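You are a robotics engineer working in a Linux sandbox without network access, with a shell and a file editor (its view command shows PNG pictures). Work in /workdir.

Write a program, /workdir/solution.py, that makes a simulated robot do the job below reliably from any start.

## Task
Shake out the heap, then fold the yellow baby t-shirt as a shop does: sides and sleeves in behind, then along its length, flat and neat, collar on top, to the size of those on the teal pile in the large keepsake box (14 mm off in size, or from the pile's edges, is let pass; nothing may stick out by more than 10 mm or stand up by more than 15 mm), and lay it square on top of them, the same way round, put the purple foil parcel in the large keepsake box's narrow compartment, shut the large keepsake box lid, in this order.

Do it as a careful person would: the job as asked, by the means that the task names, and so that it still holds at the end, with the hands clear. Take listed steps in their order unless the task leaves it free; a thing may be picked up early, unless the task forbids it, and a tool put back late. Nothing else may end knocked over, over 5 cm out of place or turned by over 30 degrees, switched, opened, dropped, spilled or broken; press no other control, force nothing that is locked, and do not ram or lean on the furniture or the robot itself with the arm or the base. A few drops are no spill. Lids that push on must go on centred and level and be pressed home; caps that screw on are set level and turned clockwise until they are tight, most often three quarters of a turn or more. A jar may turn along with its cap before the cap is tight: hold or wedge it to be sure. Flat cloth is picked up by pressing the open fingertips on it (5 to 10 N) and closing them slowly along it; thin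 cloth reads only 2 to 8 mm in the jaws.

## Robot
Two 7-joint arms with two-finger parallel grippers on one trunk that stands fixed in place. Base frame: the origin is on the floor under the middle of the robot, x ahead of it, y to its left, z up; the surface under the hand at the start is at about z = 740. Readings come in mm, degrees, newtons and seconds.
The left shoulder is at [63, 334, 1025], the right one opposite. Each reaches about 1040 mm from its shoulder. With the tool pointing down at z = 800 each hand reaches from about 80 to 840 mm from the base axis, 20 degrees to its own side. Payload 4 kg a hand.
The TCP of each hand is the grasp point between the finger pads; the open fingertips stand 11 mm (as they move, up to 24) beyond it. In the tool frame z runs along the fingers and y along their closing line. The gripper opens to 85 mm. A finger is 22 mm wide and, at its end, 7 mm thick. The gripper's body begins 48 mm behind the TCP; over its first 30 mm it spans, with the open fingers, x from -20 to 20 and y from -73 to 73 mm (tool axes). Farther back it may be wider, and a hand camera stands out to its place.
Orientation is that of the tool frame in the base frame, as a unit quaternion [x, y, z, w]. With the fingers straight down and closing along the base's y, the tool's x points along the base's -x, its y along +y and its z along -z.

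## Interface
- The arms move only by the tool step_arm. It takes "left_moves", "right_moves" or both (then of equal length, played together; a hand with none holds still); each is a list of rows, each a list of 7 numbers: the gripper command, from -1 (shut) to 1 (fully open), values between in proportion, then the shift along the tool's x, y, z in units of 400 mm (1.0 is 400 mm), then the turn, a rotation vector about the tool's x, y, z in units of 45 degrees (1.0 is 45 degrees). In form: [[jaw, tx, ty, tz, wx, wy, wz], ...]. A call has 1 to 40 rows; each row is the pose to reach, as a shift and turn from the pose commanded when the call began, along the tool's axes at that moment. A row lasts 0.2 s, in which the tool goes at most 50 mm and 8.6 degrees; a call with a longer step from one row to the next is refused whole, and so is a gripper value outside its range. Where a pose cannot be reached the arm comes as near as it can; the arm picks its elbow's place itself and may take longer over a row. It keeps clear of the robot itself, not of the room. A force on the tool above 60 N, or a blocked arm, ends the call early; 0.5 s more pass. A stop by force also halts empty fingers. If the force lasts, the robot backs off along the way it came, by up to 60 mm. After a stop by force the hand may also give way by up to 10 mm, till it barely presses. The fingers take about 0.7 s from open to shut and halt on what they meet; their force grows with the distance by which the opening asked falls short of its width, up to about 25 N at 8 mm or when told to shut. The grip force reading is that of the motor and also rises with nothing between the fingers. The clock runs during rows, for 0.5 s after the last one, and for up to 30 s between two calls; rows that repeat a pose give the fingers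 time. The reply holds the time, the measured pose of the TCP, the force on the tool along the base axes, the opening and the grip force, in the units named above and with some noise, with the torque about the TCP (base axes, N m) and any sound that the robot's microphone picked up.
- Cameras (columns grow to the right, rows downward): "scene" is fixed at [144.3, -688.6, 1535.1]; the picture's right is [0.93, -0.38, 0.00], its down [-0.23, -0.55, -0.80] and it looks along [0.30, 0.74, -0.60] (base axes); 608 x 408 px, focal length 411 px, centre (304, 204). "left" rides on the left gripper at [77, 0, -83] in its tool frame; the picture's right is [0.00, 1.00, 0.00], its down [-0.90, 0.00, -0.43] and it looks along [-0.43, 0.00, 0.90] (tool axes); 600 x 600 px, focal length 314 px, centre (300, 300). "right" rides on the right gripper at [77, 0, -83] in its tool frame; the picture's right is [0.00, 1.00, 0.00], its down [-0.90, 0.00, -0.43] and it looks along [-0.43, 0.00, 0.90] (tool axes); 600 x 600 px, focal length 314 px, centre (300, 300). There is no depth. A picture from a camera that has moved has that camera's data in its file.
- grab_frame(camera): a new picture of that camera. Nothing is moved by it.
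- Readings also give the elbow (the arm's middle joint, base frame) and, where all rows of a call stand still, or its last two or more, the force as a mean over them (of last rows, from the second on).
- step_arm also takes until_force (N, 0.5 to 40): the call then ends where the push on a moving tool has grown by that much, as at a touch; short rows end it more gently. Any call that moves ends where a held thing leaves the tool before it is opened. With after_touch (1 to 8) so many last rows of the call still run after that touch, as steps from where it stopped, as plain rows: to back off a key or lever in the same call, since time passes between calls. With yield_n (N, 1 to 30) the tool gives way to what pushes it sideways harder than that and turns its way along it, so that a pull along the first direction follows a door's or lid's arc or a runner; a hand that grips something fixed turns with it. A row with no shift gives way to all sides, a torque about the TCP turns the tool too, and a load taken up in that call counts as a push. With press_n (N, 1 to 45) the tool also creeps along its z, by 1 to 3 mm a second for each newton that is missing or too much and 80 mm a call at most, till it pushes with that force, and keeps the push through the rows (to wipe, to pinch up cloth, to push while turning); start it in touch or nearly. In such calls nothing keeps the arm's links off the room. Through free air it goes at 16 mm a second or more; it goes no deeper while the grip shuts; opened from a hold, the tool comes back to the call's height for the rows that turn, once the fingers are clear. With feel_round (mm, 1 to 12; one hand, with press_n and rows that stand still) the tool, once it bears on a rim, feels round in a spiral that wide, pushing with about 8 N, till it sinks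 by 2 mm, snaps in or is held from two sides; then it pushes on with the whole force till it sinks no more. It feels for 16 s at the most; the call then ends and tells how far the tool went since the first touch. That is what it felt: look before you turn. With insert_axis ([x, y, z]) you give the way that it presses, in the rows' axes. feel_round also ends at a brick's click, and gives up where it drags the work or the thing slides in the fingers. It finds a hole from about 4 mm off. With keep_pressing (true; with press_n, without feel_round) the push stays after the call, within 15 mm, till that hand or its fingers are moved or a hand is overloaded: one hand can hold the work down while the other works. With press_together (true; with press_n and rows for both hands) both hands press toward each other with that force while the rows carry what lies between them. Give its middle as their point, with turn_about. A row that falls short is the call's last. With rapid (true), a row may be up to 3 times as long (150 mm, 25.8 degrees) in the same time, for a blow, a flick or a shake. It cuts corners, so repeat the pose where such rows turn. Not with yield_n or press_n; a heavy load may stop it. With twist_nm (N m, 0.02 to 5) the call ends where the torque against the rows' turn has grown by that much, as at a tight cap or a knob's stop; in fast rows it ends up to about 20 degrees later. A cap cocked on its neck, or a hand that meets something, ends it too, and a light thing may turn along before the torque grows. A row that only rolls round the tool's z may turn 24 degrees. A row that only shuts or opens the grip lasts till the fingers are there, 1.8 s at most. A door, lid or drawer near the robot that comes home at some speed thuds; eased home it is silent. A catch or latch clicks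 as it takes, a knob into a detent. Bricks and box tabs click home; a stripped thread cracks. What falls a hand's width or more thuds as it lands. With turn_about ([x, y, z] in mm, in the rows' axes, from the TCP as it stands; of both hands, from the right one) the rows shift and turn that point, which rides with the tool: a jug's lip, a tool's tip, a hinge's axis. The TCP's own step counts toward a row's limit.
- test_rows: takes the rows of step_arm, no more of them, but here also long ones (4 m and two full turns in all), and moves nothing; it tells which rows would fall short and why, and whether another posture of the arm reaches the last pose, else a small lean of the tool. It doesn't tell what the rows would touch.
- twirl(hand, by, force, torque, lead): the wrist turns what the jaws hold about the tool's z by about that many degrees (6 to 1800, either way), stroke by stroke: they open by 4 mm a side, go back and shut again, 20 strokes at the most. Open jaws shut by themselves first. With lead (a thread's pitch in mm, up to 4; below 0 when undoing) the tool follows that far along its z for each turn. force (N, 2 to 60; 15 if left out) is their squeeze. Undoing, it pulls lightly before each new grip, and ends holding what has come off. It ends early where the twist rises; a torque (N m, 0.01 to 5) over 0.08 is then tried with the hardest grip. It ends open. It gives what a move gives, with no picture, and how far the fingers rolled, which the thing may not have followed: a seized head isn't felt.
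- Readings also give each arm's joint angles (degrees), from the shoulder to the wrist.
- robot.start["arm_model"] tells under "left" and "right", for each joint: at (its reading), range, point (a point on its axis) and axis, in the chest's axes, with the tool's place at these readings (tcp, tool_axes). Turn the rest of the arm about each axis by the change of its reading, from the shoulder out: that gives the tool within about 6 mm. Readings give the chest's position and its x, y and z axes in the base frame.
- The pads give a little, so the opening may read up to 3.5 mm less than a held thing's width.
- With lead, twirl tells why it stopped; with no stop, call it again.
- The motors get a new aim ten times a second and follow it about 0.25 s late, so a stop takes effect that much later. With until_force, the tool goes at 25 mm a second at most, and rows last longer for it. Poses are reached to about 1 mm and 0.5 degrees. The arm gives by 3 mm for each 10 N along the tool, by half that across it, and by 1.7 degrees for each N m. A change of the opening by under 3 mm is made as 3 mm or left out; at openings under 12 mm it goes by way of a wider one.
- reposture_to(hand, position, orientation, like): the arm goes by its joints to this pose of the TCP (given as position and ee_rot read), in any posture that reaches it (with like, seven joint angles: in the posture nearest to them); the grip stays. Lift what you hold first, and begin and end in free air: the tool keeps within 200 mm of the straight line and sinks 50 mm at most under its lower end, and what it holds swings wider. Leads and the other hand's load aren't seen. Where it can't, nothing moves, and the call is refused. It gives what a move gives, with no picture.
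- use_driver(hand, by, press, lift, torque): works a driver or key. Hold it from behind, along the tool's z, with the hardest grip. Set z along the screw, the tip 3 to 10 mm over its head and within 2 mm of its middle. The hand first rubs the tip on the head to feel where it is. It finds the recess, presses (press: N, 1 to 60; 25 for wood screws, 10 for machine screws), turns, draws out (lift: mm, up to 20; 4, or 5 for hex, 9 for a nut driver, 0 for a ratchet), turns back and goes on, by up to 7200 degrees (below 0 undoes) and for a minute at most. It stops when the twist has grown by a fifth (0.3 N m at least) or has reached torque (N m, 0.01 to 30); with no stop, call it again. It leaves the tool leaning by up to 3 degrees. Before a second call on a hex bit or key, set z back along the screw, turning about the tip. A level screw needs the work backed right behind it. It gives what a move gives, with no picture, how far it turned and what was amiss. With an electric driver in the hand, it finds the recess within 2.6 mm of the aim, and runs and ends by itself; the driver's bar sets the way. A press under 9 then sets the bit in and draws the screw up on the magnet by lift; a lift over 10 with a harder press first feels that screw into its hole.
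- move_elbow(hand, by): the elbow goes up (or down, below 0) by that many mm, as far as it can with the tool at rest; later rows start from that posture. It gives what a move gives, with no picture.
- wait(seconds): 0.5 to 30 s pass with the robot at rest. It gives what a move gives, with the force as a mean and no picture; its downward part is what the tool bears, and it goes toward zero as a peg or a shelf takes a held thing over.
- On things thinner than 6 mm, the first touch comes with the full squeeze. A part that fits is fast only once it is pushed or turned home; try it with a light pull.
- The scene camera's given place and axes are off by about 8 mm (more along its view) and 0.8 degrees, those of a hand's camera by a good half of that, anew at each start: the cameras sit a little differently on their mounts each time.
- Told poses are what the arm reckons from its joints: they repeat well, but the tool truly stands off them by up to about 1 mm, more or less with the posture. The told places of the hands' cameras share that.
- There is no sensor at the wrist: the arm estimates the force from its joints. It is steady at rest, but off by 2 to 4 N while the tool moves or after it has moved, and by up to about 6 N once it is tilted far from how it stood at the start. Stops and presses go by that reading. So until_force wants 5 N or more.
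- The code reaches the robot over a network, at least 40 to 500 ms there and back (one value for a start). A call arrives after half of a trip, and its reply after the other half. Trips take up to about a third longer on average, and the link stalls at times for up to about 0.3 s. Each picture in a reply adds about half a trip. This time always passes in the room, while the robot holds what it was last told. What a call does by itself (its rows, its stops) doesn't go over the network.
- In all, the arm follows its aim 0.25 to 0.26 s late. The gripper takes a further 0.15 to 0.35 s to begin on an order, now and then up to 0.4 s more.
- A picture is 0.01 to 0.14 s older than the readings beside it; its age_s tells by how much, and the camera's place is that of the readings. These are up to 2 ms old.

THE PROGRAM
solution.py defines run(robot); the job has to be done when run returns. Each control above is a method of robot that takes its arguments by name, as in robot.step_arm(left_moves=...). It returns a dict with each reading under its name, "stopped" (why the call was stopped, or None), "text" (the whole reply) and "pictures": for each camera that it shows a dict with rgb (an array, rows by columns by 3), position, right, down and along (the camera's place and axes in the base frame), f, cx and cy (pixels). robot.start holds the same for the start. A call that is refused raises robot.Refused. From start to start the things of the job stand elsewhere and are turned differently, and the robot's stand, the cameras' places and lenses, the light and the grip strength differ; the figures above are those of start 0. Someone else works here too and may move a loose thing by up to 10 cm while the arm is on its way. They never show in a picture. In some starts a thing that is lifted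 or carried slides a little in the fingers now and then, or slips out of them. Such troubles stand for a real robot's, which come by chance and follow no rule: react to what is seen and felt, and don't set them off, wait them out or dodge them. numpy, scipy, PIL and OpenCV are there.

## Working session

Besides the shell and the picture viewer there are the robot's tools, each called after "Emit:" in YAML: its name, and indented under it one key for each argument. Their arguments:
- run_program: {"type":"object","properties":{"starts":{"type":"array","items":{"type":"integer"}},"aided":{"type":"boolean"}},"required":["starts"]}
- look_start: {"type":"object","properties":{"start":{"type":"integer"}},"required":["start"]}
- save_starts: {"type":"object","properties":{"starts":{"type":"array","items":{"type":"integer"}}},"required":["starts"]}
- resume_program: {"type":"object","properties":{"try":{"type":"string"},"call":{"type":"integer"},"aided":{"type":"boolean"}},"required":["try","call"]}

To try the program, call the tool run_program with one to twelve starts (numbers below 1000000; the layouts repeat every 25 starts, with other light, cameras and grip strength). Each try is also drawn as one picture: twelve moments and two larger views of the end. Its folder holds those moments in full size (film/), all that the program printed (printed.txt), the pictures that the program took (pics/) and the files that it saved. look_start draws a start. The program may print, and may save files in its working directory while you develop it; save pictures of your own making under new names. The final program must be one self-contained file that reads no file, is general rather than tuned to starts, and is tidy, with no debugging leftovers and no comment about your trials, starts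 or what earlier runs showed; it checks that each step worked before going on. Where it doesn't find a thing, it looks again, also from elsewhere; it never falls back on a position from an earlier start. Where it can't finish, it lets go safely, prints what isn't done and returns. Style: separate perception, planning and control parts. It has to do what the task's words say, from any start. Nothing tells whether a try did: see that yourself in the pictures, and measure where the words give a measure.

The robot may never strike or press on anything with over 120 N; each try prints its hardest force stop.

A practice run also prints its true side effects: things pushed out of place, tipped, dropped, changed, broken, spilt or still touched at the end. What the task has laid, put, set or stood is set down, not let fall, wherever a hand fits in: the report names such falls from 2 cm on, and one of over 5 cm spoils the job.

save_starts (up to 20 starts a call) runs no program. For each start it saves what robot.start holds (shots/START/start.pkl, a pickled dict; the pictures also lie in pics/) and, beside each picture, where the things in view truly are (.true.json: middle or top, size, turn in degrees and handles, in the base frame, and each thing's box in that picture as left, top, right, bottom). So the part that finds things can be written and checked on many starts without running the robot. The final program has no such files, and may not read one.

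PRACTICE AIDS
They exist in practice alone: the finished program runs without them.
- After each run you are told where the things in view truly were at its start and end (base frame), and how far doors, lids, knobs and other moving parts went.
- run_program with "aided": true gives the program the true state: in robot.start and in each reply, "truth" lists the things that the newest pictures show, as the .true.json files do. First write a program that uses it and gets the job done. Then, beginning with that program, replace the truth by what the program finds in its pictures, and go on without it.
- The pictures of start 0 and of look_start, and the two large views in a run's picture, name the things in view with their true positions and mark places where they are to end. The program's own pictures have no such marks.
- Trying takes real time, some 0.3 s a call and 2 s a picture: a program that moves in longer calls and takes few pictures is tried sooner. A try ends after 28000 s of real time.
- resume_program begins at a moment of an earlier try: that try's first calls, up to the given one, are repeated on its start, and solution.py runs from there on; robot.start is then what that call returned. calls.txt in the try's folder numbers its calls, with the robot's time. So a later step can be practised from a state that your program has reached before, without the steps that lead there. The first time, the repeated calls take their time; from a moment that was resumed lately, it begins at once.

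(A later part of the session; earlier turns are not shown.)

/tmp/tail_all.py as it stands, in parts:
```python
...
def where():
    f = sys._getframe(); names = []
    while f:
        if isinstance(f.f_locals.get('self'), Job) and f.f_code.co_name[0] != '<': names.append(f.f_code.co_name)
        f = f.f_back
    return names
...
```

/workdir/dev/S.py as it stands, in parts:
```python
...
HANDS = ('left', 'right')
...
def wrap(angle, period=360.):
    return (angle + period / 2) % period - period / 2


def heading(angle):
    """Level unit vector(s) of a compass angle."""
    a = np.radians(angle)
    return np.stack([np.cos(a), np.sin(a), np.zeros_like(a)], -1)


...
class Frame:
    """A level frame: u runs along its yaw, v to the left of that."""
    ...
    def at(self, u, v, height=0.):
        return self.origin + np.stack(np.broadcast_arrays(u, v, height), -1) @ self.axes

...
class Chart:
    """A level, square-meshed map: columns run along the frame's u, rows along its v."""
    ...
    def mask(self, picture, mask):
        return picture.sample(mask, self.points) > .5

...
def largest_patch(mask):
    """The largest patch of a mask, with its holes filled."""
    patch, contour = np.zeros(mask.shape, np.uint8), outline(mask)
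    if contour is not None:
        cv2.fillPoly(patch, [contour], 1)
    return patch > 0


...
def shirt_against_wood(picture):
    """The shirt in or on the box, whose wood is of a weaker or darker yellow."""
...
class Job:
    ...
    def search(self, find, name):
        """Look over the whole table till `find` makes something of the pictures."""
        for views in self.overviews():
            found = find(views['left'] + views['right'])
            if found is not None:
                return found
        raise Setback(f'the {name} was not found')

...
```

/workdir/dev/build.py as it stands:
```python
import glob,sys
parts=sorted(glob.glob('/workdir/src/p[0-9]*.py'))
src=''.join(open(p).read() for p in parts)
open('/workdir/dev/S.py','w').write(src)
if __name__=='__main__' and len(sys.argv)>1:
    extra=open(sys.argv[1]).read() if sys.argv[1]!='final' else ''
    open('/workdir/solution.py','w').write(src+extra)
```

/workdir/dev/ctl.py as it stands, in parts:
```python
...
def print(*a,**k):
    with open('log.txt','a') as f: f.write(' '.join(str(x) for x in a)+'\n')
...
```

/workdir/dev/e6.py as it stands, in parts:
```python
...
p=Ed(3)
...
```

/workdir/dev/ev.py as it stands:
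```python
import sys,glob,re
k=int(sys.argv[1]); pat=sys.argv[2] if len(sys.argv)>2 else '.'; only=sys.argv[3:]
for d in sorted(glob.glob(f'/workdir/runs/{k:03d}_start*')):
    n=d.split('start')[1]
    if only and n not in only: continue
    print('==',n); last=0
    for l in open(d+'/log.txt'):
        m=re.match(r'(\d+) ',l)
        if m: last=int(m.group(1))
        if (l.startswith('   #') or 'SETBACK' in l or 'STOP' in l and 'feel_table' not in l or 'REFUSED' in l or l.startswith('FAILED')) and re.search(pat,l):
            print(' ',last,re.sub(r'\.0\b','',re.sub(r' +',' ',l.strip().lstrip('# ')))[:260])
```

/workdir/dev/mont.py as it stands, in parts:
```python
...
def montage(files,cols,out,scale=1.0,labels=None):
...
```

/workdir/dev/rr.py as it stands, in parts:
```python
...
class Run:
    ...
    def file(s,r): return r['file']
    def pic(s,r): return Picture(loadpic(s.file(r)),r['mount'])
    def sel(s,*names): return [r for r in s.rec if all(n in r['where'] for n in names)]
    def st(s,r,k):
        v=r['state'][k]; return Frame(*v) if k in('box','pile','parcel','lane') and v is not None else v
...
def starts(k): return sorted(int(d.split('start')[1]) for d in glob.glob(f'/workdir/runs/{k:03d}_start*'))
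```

View /workdir/view/a.png

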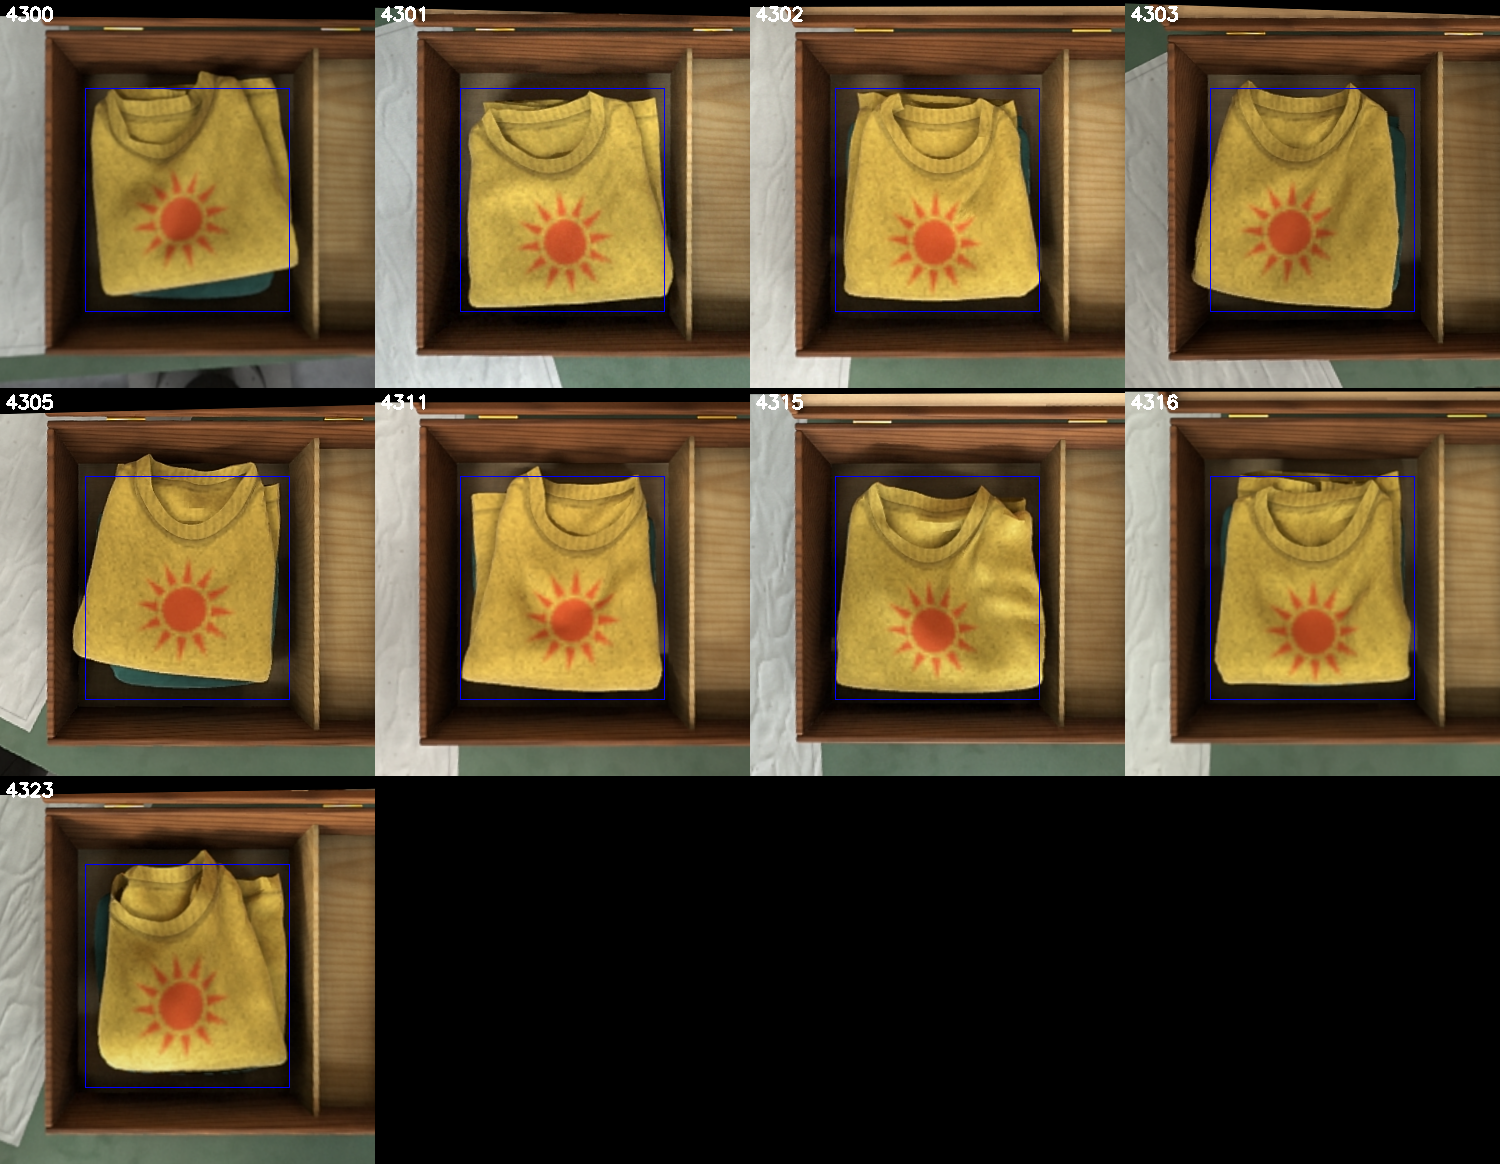

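```bash
cd /workdir; sed -n 232,432p src/p2_plan.py
```

```text
    def choose(self, options, opening):
        """The cheapest option for each hand.

        options: hand -> (poses, costs), where each option is a run of poses that must all be
        feasible.  Returns hand -> run, and the cost.
        """
        best = {}
        for hand, (runs, costs) in options.items():
            reach, clear, (centres, radii) = self.body(hand, runs, opening)
            costs = costs + (self.trouble(reach) + self.trouble(clear)).max(1)
            keep = np.argsort(costs)[:60]
            best[hand] = runs[keep], costs[keep], centres[keep], radii
        if len(best) == 1:
            (hand, (runs, costs, _, _)), = best.items()
            return {hand: runs[0]}, costs[0]
        (left, left_costs, a, ra), (right, right_costs, b, rb) = best['left'], best['right']
        total = left_costs[:, None] + right_costs + self.trouble(self.gap((a[:, None], ra), (b[None], rb))).max(-1)
        i, j = np.unravel_index(total.argmin(), total.shape)
        return {'left': left[i], 'right': right[j]}, total[i, j]

    def decide(self, alternatives, opening):
        """The runs of the cheapest of several sets of options, if they can be reached at all."""
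        runs, cost = min((self.choose(options, opening) for options in alternatives), key=lambda choice: choice[1])
        if cost > self.HOPELESS:
            raise Setback('the cloth lies out of reach')
        return runs

    def either_hand(self, points, rolls, opening, favourite='left', **freedom):
        """The hand that is better placed for a run of points, and its poses there."""
        options = {hand: self.grip_options(hand, points, rolls, **freedom) for hand in HANDS}
        (hand, run), = self.decide([{hand: (runs, costs + (hand != favourite))}
                                    for hand, (runs, costs) in options.items()], opening).items()
        return hand, run

    def grip_options(self, hand, points, rolls, play=90., lean_most=50., stiffness=24.):
        """Poses over the points, near one of the rolls, leaning only about the jaws' closing line."""
        offs = [s * off for off in (10., 20., 30., 45., 60., 75., 90.) if off <= play for s in (1, -1)]
        rank, off, lean = np.array(list(product(range(len(rolls)), [0.] + offs, np.arange(-lean_most, lean_most + 1., 5.)))).T
        roll = np.array(rolls)[rank.astype(int)] + off
        runs = np.zeros((len(roll), len(points), 6))
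        runs[..., :3], runs[..., 4:] = points, (lean[:, None] * heading(roll))[:, None, :2]
        runs[..., 3] = roll[:, None]
        runs[..., 3] = self.arms[hand].unwound(runs[:, 0])[:, 3:4]
        return runs, .3 * rank + (off / stiffness) ** 2 + (lean / 22.) ** 2

    def pair_options(self, frame, places):
        """Grips for both hands side by side, at (u, half their distance), closing along u."""
        return {hand: self.grip_options(hand, [frame.at(u, SIDE[hand] * v) for u, v in places],
                                        [frame.yaw - SIDE[hand] * 90., frame.yaw + SIDE[hand] * 90.])
                for hand in HANDS}

    def edge_grips(self, ends, turn, onward):
        """Grips for both hands that close across an edge, and leave the wrists room to turn it on the way to a point."""
        across, options = bearing(ends[0] - ends[1]), {}
        for hand, end in zip(HANDS, ends):
            runs, costs = self.grip_options(hand, [end], [across + 180. * (hand == 'left'), across + 180. * (hand == 'right')])
            wound = abs(runs[:, 0, 3] + turn - bearing(onward - self.arms[hand].shoulder))
            options[hand] = runs, costs + (np.maximum(wound - 145., 0.) / 6.) ** 2
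        return self.decide([options], 38.)

    def abreast(self, frame, half, steps, held):
        """Ways for both hands along the frame through (u, height), as they are held or leant aside for room."""
        u, height = np.array(steps).T
        tilts = np.array([0., 10., 20., 30., -10.])
        options = {hand: (np.array([turned(held[hand], frame.at(u, side * half, height), 0., side * tilt * frame.axes[1])
                                    for tilt in tilts]), (tilts / 8.) ** 2) for hand, side in SIDE.items()}
        return self.choose(options, 0.)[0]

    def parking(self, hand, beside, busy):
        """Where an idle hand is out of the view of a point and clear of the other hand's poses."""
        ys = np.arange(np.clip(SIDE[hand] * beside[1] + 360., 230., 650.), 760., 50.)
        poses = np.array([pose((400., SIDE[hand] * y, self.room.table + 420.), SIDE[hand] * 20., 8., 0.) for y in ys])
        gaps = self.gap(self.body(hand, poses[:, None], WIDE_OPEN)[2], self.body(OTHER[hand], np.array(busy), WIDE_OPEN)[2])
        return self.arms[hand].unwound(poses[np.minimum(gaps.min(1), 90.).argmax()])

    def viewpoint(self, hand, target, distance, sight=-UP, roll=None):
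        """A pose whose camera sees the target from that far off, as nearly along `sight` as may be."""
        grid = np.array(list(product(np.arange(-90., 91., 15.), *[np.arange(-40., 41., 8.)] * 2)))
        poses = np.c_[np.zeros((len(grid), 3)), grid]
        poses[:, 3] += bearing(target - self.arms[hand].shoulder) if roll is None else roll
        axes = tool_axes(poses)
        rays = axes @ np.array([-np.sin(np.radians(8.)), 0., np.cos(np.radians(8.))])
        poses[:, :3] = target - distance * rays - axes @ CAMERA
        off = np.degrees(np.arccos(np.clip(rays @ unit(sight), -1., 1.)))
        costs = (off / 8.) ** 2 + (grid[:, 0] / (70. if roll is None else 20.)) ** 2
        return self.arms[hand].unwound(self.choose({hand: (poses[:, None], costs)}, WIDE_OPEN)[0][hand][0])

    def ease(self, ways, slack, openings, lowest=-np.inf):
        """Bend both hands' ways, each entry by about its slack at the most, till they run free.

        ways, slack: arrays (hand, waypoint, 6).  Returns the new ways and by how much they still
        fall short of being free.
        """
        steps = [max(row_count(way[k], way[k + 1], 40., 10.) for way in ways) + 1 for k in range(ways.shape[1] - 1)]
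        marks = np.concatenate([k + np.arange(n) / n for k, n in enumerate(steps)] + [[len(steps)]])
        blend = np.maximum(1. - abs(marks[:, None] - np.arange(ways.shape[1])), 0.)
        free = slack > 0

        def bent(x):
            trial = np.repeat(ways[None], len(x), 0)
            trial[:, free] += x * slack[free]
            return trial

        def leeways(x):
            poses = blend @ bent(x)
            bodies = [self.body(hand, poses[:, i], openings[hand]) for i, hand in enumerate(HANDS)]
            return np.stack([*bodies[0][:2], *bodies[1][:2], self.gap(bodies[0][2], bodies[1][2]),
                             poses[..., 2].min(1) - lowest + self.WANTED], -1)

        def residuals(x):
            short = np.maximum(self.WANTED - leeways(x), 0.).reshape(len(x), -1)
            return np.c_[x, short / 6.]

        x = np.zeros(free.sum())
        leeway = leeways(x[None])[0]
        ends = leeway[0] if free[:, -1].any() else np.minimum(leeway[0], np.maximum(leeway[-1], 0.))
        if len(x) and np.any(leeway < self.WANTED - 5.):
            x = fit_batched(residuals, len(x), .02, 2.5, 14, .02).x
            leeway = leeways(x[None])[0]
        return bent(x[None])[0], (np.minimum(ends - 1., 10.) - leeway).max()

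    def route(self, now, goals, openings):
        """Free ways for empty hands from where they are to their goals."""
        a = np.array([now[hand] for hand in HANDS])
        b = np.array([goals.get(hand, now[hand]) for hand in HANDS])
        moves = np.array([[hand in goals] for hand in HANDS])
        lowest = min(self.room.table + 50., a[:, 2].min(), b[:, 2].min())
        best = self.ease(np.stack([a, b], 1), np.zeros((2, 2, 6)), openings, lowest)
        for lift, back in ((50., 0.), (170., 60.), (330., 0.), (200., 200.), (330., 200.)):
            if best[1] <= 0.:
                break
            vias = np.stack([a + f * (b - a) for f in (.1, .5, .9)], 1)
            vias[..., 2] = np.maximum(vias[..., 2], self.room.table + 60. + lift)
            vias[..., 0] = np.minimum(vias[..., 0], np.maximum(vias[..., 0] - back, 300.))
            vias = np.where(moves[..., None], vias, a[:, None])
            slack = np.zeros((2, 5, 6))
            slack[:, 1:4] = moves[..., None] * np.array([70., 70., 70., 25., 18., 18.])
            trial = self.ease(np.concatenate([a[:, None], vias, b[:, None]], 1), slack, openings, lowest)
            best = min(best, trial, key=lambda t: t[1])
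        return best


def plan_lane(table, near, box, parcel, start):
    """The place to fold at: a frame on the table's near edge, between box and parcel."""
    planner = Planner(start, Room(table, box, parcel))
    u = np.arange(50., 411., 20.)[:, None]
    v = np.interp(u, (50., 130., 300., 330., 410.), (110., 205., 195., 140., 135.)) * np.linspace(-1., 1., 11)

    def room_cost(lane):
        spare = planner.room.distance(lane.at(u, v, 20.)).min()
        return (max(60. - spare, 0.) / 12.) ** 2 + (lane.yaw / 8.) ** 2

    def reach_cost(lane):
        return sum(weight * planner.choose(planner.pair_options(lane, [place]), 40.)[1]
                   for place, weight in (((392., 62.), .5), ((395., 112.), .3), ((295., 185.), .2)))

    lanes = [Frame(np.array([near, box.at(0., BOX_HALF[1])[1] + y, table]), yaw)
             for y, yaw in product(np.arange(170., 351., 20.), (-8., 0., 8., 16.))]
    return min(sorted(lanes, key=room_cost)[:12], key=lambda lane: room_cost(lane) + reach_cost(lane))


def plan_side_views(planner, grip, drop):
    """Three level poses of the left hand, side by side, that face a hanging shirt that far below its grip."""
    rows = [np.array([pose(Frame(grip, yaw).at(-235., v, -drop), yaw, 90.) for v in (105., 5., -95.)])
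            for yaw in (-90., -100., -80., -110.)]
    return max(rows, key=lambda row: min(np.min(planner.body('left', row, WIDE_OPEN)[:2]), 11.))


def flip_arc(start, end, drop, lean):
    """The way of a pinched edge that is turned over from one pose to another, ending leant onward."""
    span, back = length((end - start)[:2]), unit((start - end)[:2])
    end = end + np.r_[0., 0., drop, 0., (lean - end[4:] @ back) * back]
    return [shifted(start + f * (end - start), rise * span * UP)
            for f, rise in ((.08, .2), (.3, .38), (.55, .41), (.85, .22), (1., 0.))]


def plan_last_fold(planner, strip, pile, hem_u, half):
    """Each hand's poses from the hem, over the shoulder (upright at 2, leant at 3) and aloft, down onto the pile.

    Best are upright jaws that close along the shirt.  At the hem, at the shoulder, before the box
    and on the pile they are turned and leant sideways as far as reach and room require.
    """
    u, height, forward = np.array(ONTO_PILE).T
    stage = np.r_[0., .4, 1., 1., 1., 1., 1.33, 1.67, np.linspace(2., 3., len(u))]
    blend = np.maximum(1. - abs(stage[:, None] - np.arange(4)), 0.)
    yaws = strip.yaw + wrap(pile.yaw - strip.yaw) * blend[:, 2:].sum(1)
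    forward = np.r_[0., 0., 0., 20., np.full(4, 7.), forward]
    onward_blend = np.c_[np.arange(len(stage)) == 3, blend[:, 2:]]
    points = {}
    for hand, side in SIDE.items():
        folding = strip.at([hem_u[hand], .7 * hem_u[hand], *(SHOULDER_BITE + np.array([0., 0., 110., 110.]))],
                           side * half, [0., 110., 0., 0., 160., 280.])
        laying = pile.at(u, side * half, height)
        points[hand] = np.vstack([folding, np.linspace(folding[-1], laying[0], 4)[1:-1], laying])

    def poses(x, hand, quarter):
        skew, sideways, onward = x[:, :4] @ blend.T, x[:, 4:8] @ blend.T, x[:, 8:] @ onward_blend.T
        roll = yaws + skew + quarter
        lean = sideways[..., None] * heading(roll) + (forward + onward)[..., None] * heading(yaws + skew)
        return np.concatenate([points[hand] + 0. * lean, roll[..., None], lean[..., :2]], -1)
```

```bash
cd /workdir/dev; cat rr.py; cat t50.py t70.py; python3 ev.py 035 "plan_last_fold" | sed 's/np.int64//g;s/np.float64//g' | cut -c1-420; grep -n "plan_last_fold" -A3 *.py | grep -v "^t[0-9]" | head -20
```

```text
import sys,glob,pickle,numpy as np,cv2,os
sys.path.insert(0,'/workdir/dev')
import build
from S import *
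from geo import loadpic
from mont import montage
from show import topview
np.set_printoptions(precision=1,suppress=True,linewidth=220)
SH='yellow baby t-shirt'
class Run:
    def __init__(s,n,k='*'):
        s.n=n; s.dir=sorted(glob.glob(f'/workdir/runs/{k}_start{n}'))[-1]; s.rec=pickle.load(open(s.dir+'/rec.pkl','rb'))
        fs=sorted((f for f in glob.glob(s.dir+'/pics/*.png') if '/000_' not in f and 'scene' not in f),key=lambda f:int(os.path.basename(f).split('_')[0]))
        fs=fs[1:] if len(fs)==len(s.rec)+1 else fs
        for r,f in zip(s.rec,fs): r['file']=f
    def file(s,r): return r['file']
    def pic(s,r): return Picture(loadpic(s.file(r)),r['mount'])
    def sel(s,*names): return [r for r in s.rec if all(n in r['where'] for n in names)]
    def st(s,r,k):
        v=r['state'][k]; return Frame(*v) if k in('box','pile','parcel','lane') and v is not None else v
    def fp(s,r):
        p=s.pic(r); a=(s.st(r,'bounds'),s.st(r,'box')); m=locate_shirt([p],s.st(r,'table'),*a); return Footprint([p],m,*a)
def starts(k): return sorted(int(d.split('start')[1]) for d in glob.glob(f'/workdir/runs/{k:03d}_start*'))
from rr import *
k=int(sys.argv[1]); idx=int(sys.argv[2]) if len(sys.argv)>2 else 0
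ims=[];labs=[]
for n in starts(k):
    R=Run(n,f'{k:03d}'); rs=R.sel('measure_stack','neaten_stack')
    if len(rs)<3*(idx+1): continue
    r=rs[3*idx+1]; p=R.pic(r); pile=R.st(r,'pile')
    u,v=np.meshgrid(np.arange(160,-150,-.8),np.arange(150,-150,-.8),indexing='ij')
    px=p.project(pile.at(u,v,15.)).astype(np.float32); im=cv2.remap(p.rgb,px[...,0],px[...,1],cv2.INTER_LINEAR).astype(np.uint8).copy()
    f=lambda u,v:(int((150-v)/.8),int((160-u)/.8))
    cv2.rectangle(im,f(89,81.5),f(-89,-81.5),(0,0,255),1); cv2.putText(im,str(n),(5,20),0,.6,(255,255,255),2)
    ims.append(im)
while len(ims)%4: ims.append(0*ims[0])
cv2.imwrite('/workdir/view/a.png',np.vstack([np.hstack(ims[i:i+4]) for i in range(0,len(ims),4)])[...,::-1])
from rr import *
k=int(sys.argv[1])
for n in starts(k):
    R=Run(n,f'{k:03d}')
    for r in R.rec if hasattr(R,'rec') else []:
        if r['where'][:1] in (['fold_onto_pile'],) and r['cam']=='left':
            t=r['truth'].get('yellow baby t-shirt'); pile=R.st(r,'pile')
            if not t: print(n,r['n'],'none'); continue
            L=lambda a: pile.local(np.array(a)).round().astype(int).tolist()
            print(n,r['n'],'hands',[L(r['pose'][h][:3]) for h in HANDS],'corners',L(t['corners']),'c',L(t['centre']),'neck',L(t['neck']), t.get('size'))
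== 4300
  103 plan_last_fold ({'left': 332.7, 'right': 328.3}, 'half', 50, 'strip', [409.8, 347.9, 740.1], 1, {'left': [[91, -0, 0.1], [91, -0, 0.2], [91, 20, 0.5], [86.4, 25.6, -0.2]], 'right': [[-127, 25.2, 33.4], [-98.8, 4.5, 29.3], [-98.8, 23.8, 26.3], [-95.5, 25.1, 8.2
== 4301
  108 plan_last_fold ({'left': 335.7, 'right': 331}, 'half', 50, 'strip', [391.2, 162.8, 739.6], 4.7, {'left': [[94.7, -0, 0.3], [94.6, -0, 0.1], [94.6, 19.9, 1.7], [72.8, 23.5, -8.5]], 'right': [[-98.4, 4.6, 31.5], [-86.5, -0.3, 5.2], [-86.5, 19.7, 6.4], [-106.8, 2
== 4302
  107 plan_last_fold ({'left': 330.7, 'right': 331.3}, 'half', 50, 'strip', [393, 191.4, 739.7], -0.2, {'left': [[89.8, -0, -0.1], [89.8, -0, -0.1], [89.8, 20, -0.2], [95.2, 25, 1.2]], 'right': [[-106.9, 6.9, 22.6], [-88.5, -0.2, 5.8], [-88.5, 15.9, 6.2], [-84.2, 24
== 4303
  105 plan_last_fold ({'left': 326, 'right': 325}, 'half', 50, 'strip', [374.8, 201.2, 739.8], 16.9, {'left': [[106.9, -5.9, 19.5], [108.3, -1.8, 5.3], [108.3, 15, 10.9], [63.5, 23.2, -9.5]], 'right': [[-98.6, 5.7, 38], [-81.5, -2, 13.1], [-81.5, 17.6, 16], [-113, 2
== 4305
  112 plan_last_fold ({'left': 325, 'right': 330.7}, 'half', 48, 'strip', [366.2, 163.2, 739], 18.5, {'left': [[-74.2, 3.8, -13.3], [-77.1, 2.8, -12.4], [-77.1, 13.2, -10], [-65.6, 28.9, -3.6]], 'right': [[-121.2, 13.3, 22], [-75.4, -4.6, 17.6], [-75.4, 13.3, 22.3],
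== 4309
== 4311
  109 plan_last_fold ({'left': 331.3, 'right': 334.3}, 'half', 50, 'strip', [395.5, -52.1, 739.7], 0.9, {'left': [[93.8, 0.9, -13.4], [91.4, 0.1, -5.3], [91.4, 19.7, -4.8], [91.6, 29.9, -18.1]], 'right': [[-90.4, 0, 6], [-89.6, 0, -0.6], [-89.6, 18.7, -0.5], [-89, 2
== 4314
== 4315
  109 plan_last_fold ({'left': 330.7, 'right': 326.7}, 'half', 50, 'strip', [447.5, 196.8, 740.1], -5.6, {'left': [[65.5, 7, 15.3], [82.8, 0.3, 2.7], [82.8, 17.4, 0.6], [87.4, 25, -0.4]], 'right': [[-117.7, 12.2, 23.3], [-98.2, 1.7, 11.6], [-98.2, 21.5, 8.8], [-92, 
== 4316
  111 plan_last_fold ({'left': 332, 'right': 332.7}, 'half', 46, 'strip', [271, 505.2, 740.1], 3.9, {'left': [[92.9, 0.2, -3.4], [92.1, 0.3, -6.8], [92.1, 19.1, -6.1], [88.1, 15.1, -16.2]], 'right': [[57.5, 29.3, 46.1], [83.5, 4.5, 39.9], [83.5, 24, 37.6], [92.1, 21
== 4319
== 4323
  123 plan_last_fold ({'left': 332.3, 'right': 332.3}, 'half', 46, 'strip', [411.9, 98.3, 739.8], 21.1, {'left': [[110.9, -0.1, 0.1], [110.7, -0.1, 0.3], [110.7, 18, 7.1], [106.2, 16.7, 4.7]], 'right': [[-120, 14.1, 24.4], [-75.7, -2.3, 9], [-75.7, 16.9, 13.8], [-69
S.py:1095:def plan_last_fold(planner, strip, pile, hem_u, half):
S.py-1096-    """Each hand's poses from the hem, over the shoulder (upright at 2, leant at 3) and aloft, down onto the pile.
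S.py-1097-
S.py-1098-    Best are upright jaws that close along the shirt.  At the hem, at the shoulder, before the box
--
S.py:1755:        runs = plan_last_fold(self.planner, strip, self.pile, hem_u, half)
S.py-1756-        self.take_cloth(runs, 39.)
S.py-1757-        self.carry_cloth({hand: flip_arc(run[0], shifted(run[2], 2. * strip.axes[0]), 12., 0.) for hand, run in runs.items()},
S.py-1758-                         GENTLE_SLACK, 32.)
--
e12.py:46:e.rep('''def plan_transfer(''','''def plan_last_fold(planner, strip, pile, hem_u, half):
e12.py-47-    """Each hand's poses: at the hem, over the shoulder, and on the way down onto the pile."""
e12.py-48-    options = {}
e12.py-49-    for hand, side in SIDE.items():
--
e14.py:3:e.fn('plan_last_fold','''
e14.py:4:def plan_last_fold(planner, strip, pile, hem_u, half):
e14.py-5-    """Each hand's poses from the hem, over the shoulder (at 2) and aloft, down onto the pile, and their cost.
e14.py-6-
e14.py-7-    Best are upright jaws that close along the shirt.  At the hem, at the shoulder, before the box
```

```bash
cd /workdir; ls; ls -d tries/* 2>/dev/null | tail -15; for d in $(ls -d */ ); do echo $d $(ls $d | wc -l); done
```

```text
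__pycache__
dev
pics
runs
shots
solution.py
src
start0
view
__pycache__/ 1
dev/ 119
pics/ 0
runs/ 146
shots/ 25
src/ 5
start0/ 1
view/ 15
```

```bash
cd /workdir/dev; cat > t80.py <<'E'
from rr import *
import re,ast
for k in map(int,sys.argv[1:]):
  for n in starts(k):
    R=Run(n,f'{k:03d}'); rs=R.sel('measure_stack','neaten_stack')
    if len(rs)<3: continue
    txt=open(R.dir+'/printed.txt').read()
    m=re.search(r'plan_last_fold (\(.*\))',txt); d=ast.literal_eval(re.sub(r'np\.\w+\(([^)]*)\)',r'\1',m.group(1)))
    pile=R.st(rs[0],'pile'); sy=d[5]; runs=d[6]
    out=[]
    for h in HANDS:
        def rel(p,yaw):
            return wrap(p[0]-yaw-90,180), np.r_[p[1:],0]@heading(yaw+90), np.r_[p[1:],0]@heading(yaw)
        a=rel(runs[h][1],sy); b=rel(runs[h][3],pile.yaw)
        out.append(f"{h[0]} sh skew{a[0]:5.1f} side{a[1]:6.1f} | pile skew{b[0]:6.1f} side{b[1]:6.1f} fwd{b[2]:5.1f}")
    ps=[R.pic(r) for r in rs[:3]]
    masks=[shirt_against_wood(p) for p in ps]
    chart=Chart(Frame(pile.at(0.,0.,15.),pile.yaw),170,170,1.)
    patch=largest_patch(np.all([chart.mask(p,mk) for p,mk in zip(ps,masks)],0))
    U=np.where(patch,chart.u,np.nan); V=np.where(patch,chart.v,np.nan)
    umin=np.nanmin(U); 
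    def fold(v): return np.nanmin(np.where(abs(chart.v-v)<3,U,np.nan))
    def sides(u): 
        x=np.where(abs(chart.u-u)<3,V,np.nan); return np.nanmin(x),np.nanmax(x)
    s1=sides(max(fold(55),fold(-55))+22); s2=sides(55)
    print(k,n,f'dyaw{wrap(pile.yaw-sy):5.0f}',' ; '.join(out),f'=> fold L{fold(55):4.0f} R{fold(-55):4.0f} top{np.nanmax(U):4.0f} mid_fold{np.mean(s1):5.1f} w{s1[1]-s1[0]:4.0f} mid_top{np.mean(s2):5.1f} w{s2[1]-s2[0]:4.0f}')
E
python3 t80.py 35 34 2>&1 | grep -v Warn; python3 t70.py 35
```

```text
Traceback (most recent call last):
  File "/workdir/dev/t80.py", line 8, in <module>
    m=re.search(r'plan_last_fold (\(.*\))',txt); d=ast.literal_eval(re.sub(r'np\.\w+\(([^)]*)\)',r'\1',m.group(1)))
                                                                                                       ^^^^^^^
AttributeError: 'NoneType' object has no attribute 'group'
4300 112 hands [[-160, 50, 205], [-160, -50, 205]] corners [[-168, -75, 105], [-139, -83, 86], [-113, 67, 89], [-157, 73, 148]] c [-150, -2, 139] neck [-166, 16, 203] None
4300 115 hands [[43, 50, 17], [43, -50, 17]] corners [[-72, 65, 18], [-54, -89, 14], [57, -73, 9], [50, 72, 14]] c [-2, -5, 14] neck [40, 16, 16] None
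4301 118 hands [[-160, 50, 205], [-160, -50, 205]] corners [[-173, -84, 101], [-142, -81, 89], [-132, 71, 70], [-173, 73, 141]] c [-157, -3, 136] neck [-166, 13, 220] None
4301 121 hands [[43, 50, 17], [43, -50, 17]] corners [[-70, -83, 22], [50, -76, 11], [53, 73, 14], [-82, 72, 19]] c [-10, -3, 13] neck [31, 14, 27] None
4302 116 hands [[-160, 50, 205], [-160, -50, 205]] corners [[-176, 70, 103], [-163, -77, 118], [-122, -75, 83], [-139, 77, 83]] c [-156, -1, 137] neck [-164, 10, 220] None
4302 119 hands [[43, 50, 17], [43, -50, 17]] corners [[-74, 74, 10], [-66, -77, 5], [53, -63, 12], [48, 70, 6]] c [-9, -3, 14] neck [33, 9, 32] None
4303 116 hands [[-160, 50, 205], [-160, -50, 205]] corners [[-166, -68, 91], [-133, -62, 79], [-145, 95, 79], [-182, 80, 105]] c [-155, 7, 133] neck [-164, 15, 210] None
4303 119 hands [[43, 50, 17], [43, -50, 17]] corners [[-76, -62, 24], [55, -60, 6], [53, 64, 1], [-59, 99, 8]] c [-8, 8, 13] neck [38, 14, 22] None
4305 121 hands [[-160, 48, 205], [-160, -48, 205]] corners [[-160, 79, 124], [-159, -76, 193], [-122, -71, 81], [-125, 84, 93]] c [-151, 1, 139] neck [-168, -12, 202] None
4305 124 hands [[43, 48, 17], [43, -48, 17]] corners [[-56, 87, 5], [-77, -63, 8], [48, -74, 11], [55, 64, 12]] c [-3, 4, 13] neck [34, -12, 18] None
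4311 121 hands [[-160, 50, 205], [-160, -50, 205]] corners [[-162, 78, 83], [-169, -70, 105], [-140, -76, 77], [-133, 77, 90]] c [-156, 1, 134] neck [-165, -9, 204] None
4311 124 hands [[43, 50, 17], [43, -50, 17]] corners [[-67, 79, 19], [-74, -75, 17], [55, -62, 8], [50, 70, 5]] c [-9, -1, 13] neck [39, -10, 17] None
4315 118 hands [[-160, 50, 205], [-160, -50, 205]] corners [[-181, -76, 111], [-153, -81, 89], [-120, 83, 88], [-158, 80, 140]] c [-155, -2, 138] neck [-170, 7, 211] None
4315 121 hands [[43, 50, 17], [43, -50, 17]] corners [[-70, -83, 20], [51, -75, 7], [47, 70, 15], [-68, 81, 17]] c [-8, -3, 13] neck [32, 6, 21] None
4316 121 hands [[-160, 46, 205], [-160, -46, 205]] corners [[-166, 76, 139], [-171, -71, 105], [-130, -71, 86], [-130, 78, 93]] c [-153, 0, 139] neck [-165, 0, 209] None
4316 124 hands [[43, 46, 17], [43, -46, 17]] corners [[-74, 71, 18], [-71, -73, 12], [52, -69, 10], [43, 72, 14]] c [-9, -2, 14] neck [36, 0, 22] None
4323 134 hands [[-160, 46, 205], [-160, -46, 205]] corners [[-161, 65, 103], [-184, -77, 99], [-169, -84, 91], [-124, 44, 84]] c [-161, -2, 139] neck [-170, 16, 203] None
4323 137 hands [[43, 46, 17], [43, -46, 17]] corners [[-67, 63, 19], [-73, -77, 20], [43, -69, 10], [53, 53, 5]] c [-10, 0, 16] neck [35, 18, 20] None
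```

```bash
cd /workdir/dev; ls ../runs | tail -30 | tr '\n' ' '; ls ../runs/035_start4300; cat ev.py; grep -h "plan_last_fold" ../runs/035_start4300/*.txt | cut -c1-600
```

```text
028_start4106 029_start4106 030_start4106 031_start4106 032_start4106 033_start4106 034_start4200 034_start4202 034_start4205 034_start4207 034_start4208 034_start4212 034_start4214 034_start4216 034_start4218 034_start4219 034_start4223 034_start4224 035_start4300 035_start4301 035_start4302 035_start4303 035_start4305 035_start4309 035_start4311 035_start4314 035_start4315 035_start4316 035_start4319 035_start4323 calls.txt
film
film.png
log.txt
pics
printed.txt
rec.pkl
solution.py
import sys,glob,re
k=int(sys.argv[1]); pat=sys.argv[2] if len(sys.argv)>2 else '.'; only=sys.argv[3:]
for d in sorted(glob.glob(f'/workdir/runs/{k:03d}_start*')):
    n=d.split('start')[1]
    if only and n not in only: continue
    print('==',n); last=0
    for l in open(d+'/log.txt'):
        m=re.match(r'(\d+) ',l)
        if m: last=int(m.group(1))
        if (l.startswith('   #') or 'SETBACK' in l or 'STOP' in l and 'feel_table' not in l or 'REFUSED' in l or l.startswith('FAILED')) and re.search(pat,l):
            print(' ',last,re.sub(r'\.0\b','',re.sub(r' +',' ',l.strip().lstrip('# ')))[:260])
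   # plan_last_fold ({'left': 332.7, 'right': 328.3}, 'half', 50.0, 'strip', [409.8, 347.9, 740.1], 1.0, {'left': [[91.0, -0.0, 0.1], [91.0, -0.0, 0.2], [91.0, 20.0, 0.5], [86.4, 25.6, -0.2]], 'right': [[-127.0, 25.2, 33.4], [-98.8, 4.5, 29.3], [-98.8, 23.8, 26.3], [-95.5, 25.1, 8.2]]})
```

```bash
cd /workdir/dev; sed -i "s#/printed.txt#/log.txt#; s#plan_last_fold (\\\\(.\*\\\\))#plan_last_fold (\\\\(.*\\\\))#" t80.py; python3 t80.py 35 34 2>&1 | grep -v Warn
```

```text
35 4300 dyaw   -5 l sh skew  0.0 side   0.2 | pile skew   0.3 side   1.5 fwd 25.6 ; r sh skew -9.8 side  29.2 | pile skew  -1.6 side   9.9 fwd 24.5 => fold L -74 R -57 top 102 mid_fold -7.5 w 159 mid_top  1.0 w 152
35 4301 dyaw  -22 l sh skew -0.1 side   0.1 | pile skew  -0.2 side  -1.3 fwd 25.0 ; r sh skew -1.2 side   5.2 | pile skew   0.2 side   3.3 fwd 25.0 => fold L -83 R -77 top  86 mid_fold -7.0 w 160 mid_top -1.5 w 151
35 4302 dyaw    6 l sh skew  0.0 side  -0.1 | pile skew  -0.2 side  -1.2 fwd 25.0 ; r sh skew  1.7 side   5.8 | pile skew   0.4 side   3.5 fwd 24.9 => fold L -76 R -74 top  87 mid_fold -1.5 w 153 mid_top  2.0 w 132
35 4303 dyaw  -43 l sh skew  1.4 side   5.6 | pile skew   0.1 side   1.9 fwd 25.0 ; r sh skew -8.4 side  13.1 | pile skew   3.6 side   6.6 fwd 23.7 => fold L -76 R -85 top  94 mid_fold 15.0 w 158 mid_top  5.5 w 135
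35 4305 dyaw    9 l sh skew -5.6 side -12.6 | pile skew  -2.6 side -16.3 fwd 24.1 ; r sh skew -3.9 side  18.2 | pile skew   1.3 side  17.6 fwd 24.7 => fold L -60 R -73 top 105 mid_fold 12.5 w 157 mid_top -1.0 w 142
35 4311 dyaw    0 l sh skew  0.5 side  -5.3 | pile skew   0.5 side -18.7 fwd 29.6 ; r sh skew -0.5 side  -0.6 | pile skew  -0.1 side  -0.3 fwd 25.0 => fold L -73 R -79 top  96 mid_fold  0.0 w 154 mid_top  1.5 w 139
35 4315 dyaw    4 l sh skew -1.6 side   2.7 | pile skew  -0.5 side   0.5 fwd 25.0 ; r sh skew -2.6 side  11.7 | pile skew   0.1 side   5.1 fwd 25.0 => fold L -79 R -79 top  84 mid_fold -1.5 w 165 mid_top -1.5 w 145
35 4316 dyaw   -2 l sh skew -1.8 side  -6.8 | pile skew  -3.9 side -16.7 fwd 14.5 ; r sh skew-10.4 side  39.5 | pile skew   0.1 side  17.9 fwd 22.3 => fold L -73 R -72 top  93 mid_fold  1.0 w 154 mid_top -0.5 w 135
35 4323 dyaw    0 l sh skew -0.4 side   0.3 | pile skew  -5.2 side  -1.7 fwd 17.3 ; r sh skew -6.8 side   9.2 | pile skew  -0.9 side   4.8 fwd 25.2 => fold L -71 R -71 top 100 mid_fold -3.5 w 147 mid_top -8.0 w 138
34 4200 dyaw   -0 l sh skew -1.5 side  -4.9 | pile skew  -2.4 side -12.4 fwd 22.0 ; r sh skew -8.4 side  31.2 | pile skew   1.1 side  18.7 fwd 18.2 => fold L -66 R -66 top  95 mid_fold  0.5 w 159 mid_top  5.5 w 145
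34 4202 dyaw    7 l sh skew  0.0 side   1.5 | pile skew  -0.2 side  -0.0 fwd 25.0 ; r sh skew  0.4 side  10.3 | pile skew   0.7 side   4.6 fwd 25.0 => fold L -36 R -44 top  87 mid_fold -0.5 w 161 mid_top -3.0 w 150
34 4205 dyaw    7 l sh skew -4.6 side -10.6 | pile skew  -2.5 side -15.0 fwd 24.5 ; r sh skew -3.9 side  18.2 | pile skew   1.4 side  17.0 fwd 24.7 => fold L -58 R -67 top  97 mid_fold 12.0 w 154 mid_top  1.5 w 145
34 4207 dyaw   13 l sh skew -2.4 side   5.3 | pile skew  -2.1 side   3.3 fwd 21.8 ; r sh skew -9.2 side  20.2 | pile skew  -1.2 side   7.7 fwd 25.2 => fold L -76 R -65 top  98 mid_fold -8.5 w 161 mid_top -7.5 w 133
34 4208 dyaw    6 l sh skew -2.3 side  -4.9 | pile skew -10.9 side -18.6 fwd 17.6 ; r sh skew -0.3 side   0.7 | pile skew  -0.1 side  -0.9 fwd 23.8 => fold L -67 R -72 top  92 mid_fold  0.0 w 158 mid_top -3.0 w 132
34 4212 dyaw    3 l sh skew  1.4 side   1.8 | pile skew   0.2 side   2.0 fwd 25.0 ; r sh skew-10.4 side  23.6 | pile skew  -1.5 side   7.7 fwd 25.2 => fold L -74 R -73 top  89 mid_fold -1.5 w 155 mid_top -6.0 w 140
34 4214 dyaw    3 l sh skew -3.6 side -13.9 | pile skew  -2.1 side -15.4 fwd 24.2 ; r sh skew  2.6 side  14.1 | pile skew   2.3 side  16.5 fwd 25.4 => fold L -40 R -45 top 119 mid_fold -2.5 w 155 mid_top -6.5 w 127
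34 4218 dyaw  -14 l sh skew  3.8 side   6.2 | pile skew   0.0 side  -0.3 fwd 25.1 ; r sh skew  0.1 side  10.4 | pile skew   0.0 side   4.0 fwd 22.1 => fold L -75 R -72 top  88 mid_fold  3.0 w 162 mid_top  1.5 w 133
34 4219 dyaw    7 l sh skew  0.1 side   2.7 | pile skew  -8.1 side -10.6 fwd 23.2 ; r sh skew -8.1 side  20.2 | pile skew  -1.1 side   6.1 fwd 24.4 => fold L -21 R -37 top 104 mid_fold  1.0 w 166 mid_top -0.5 w 147
34 4223 dyaw   21 l sh skew -0.9 side  -1.4 | pile skew  -5.3 side  -2.6 fwd 17.8 ; r sh skew -1.7 side   5.2 | pile skew  -0.1 side   3.2 fwd 25.1 => fold L -64 R -60 top  92 mid_fold -4.0 w 152 mid_top -2.5 w 135
34 4224 dyaw    3 l sh skew  3.8 side   6.5 | pile skew  -1.5 side  -0.3 fwd 21.0 ; r sh skew  0.3 side  10.7 | pile skew   0.1 side   4.4 fwd 23.1 => fold L -83 R -76 top  85 mid_fold -5.0 w 160 mid_top -2.0 w 126
```

```bash
cd /workdir/dev; cat > t81.py <<'E'
from rr import *
k=int(sys.argv[1]); ims=[];labs=[]
for n in map(int,sys.argv[2:]):
    R=Run(n,f'{k:03d}')
    for r in R.rec:
        if 'fold_onto_pile' in r['where'] and 'gather_shoulders' not in r['where']:
            ims.append(cv2.imread(R.file(r))); labs.append(f"{n} {r['n']} {r['cam']}")
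montage(ims,4,'/workdir/view/a.png',.62,labs)
E
python3 t81.py 35 4300 4305 4303; cat mk.sh; cat dbg*.py | head -150
```

```text
#!/bin/bash
cd /workdir/dev && cat tail.py logs.py $1 > /tmp/tail_all.py && python3 build.py /tmp/tail_all.py && python3 -m py_compile /workdir/solution.py && echo builtcat: 'dbg*.py': No such file or directory
```

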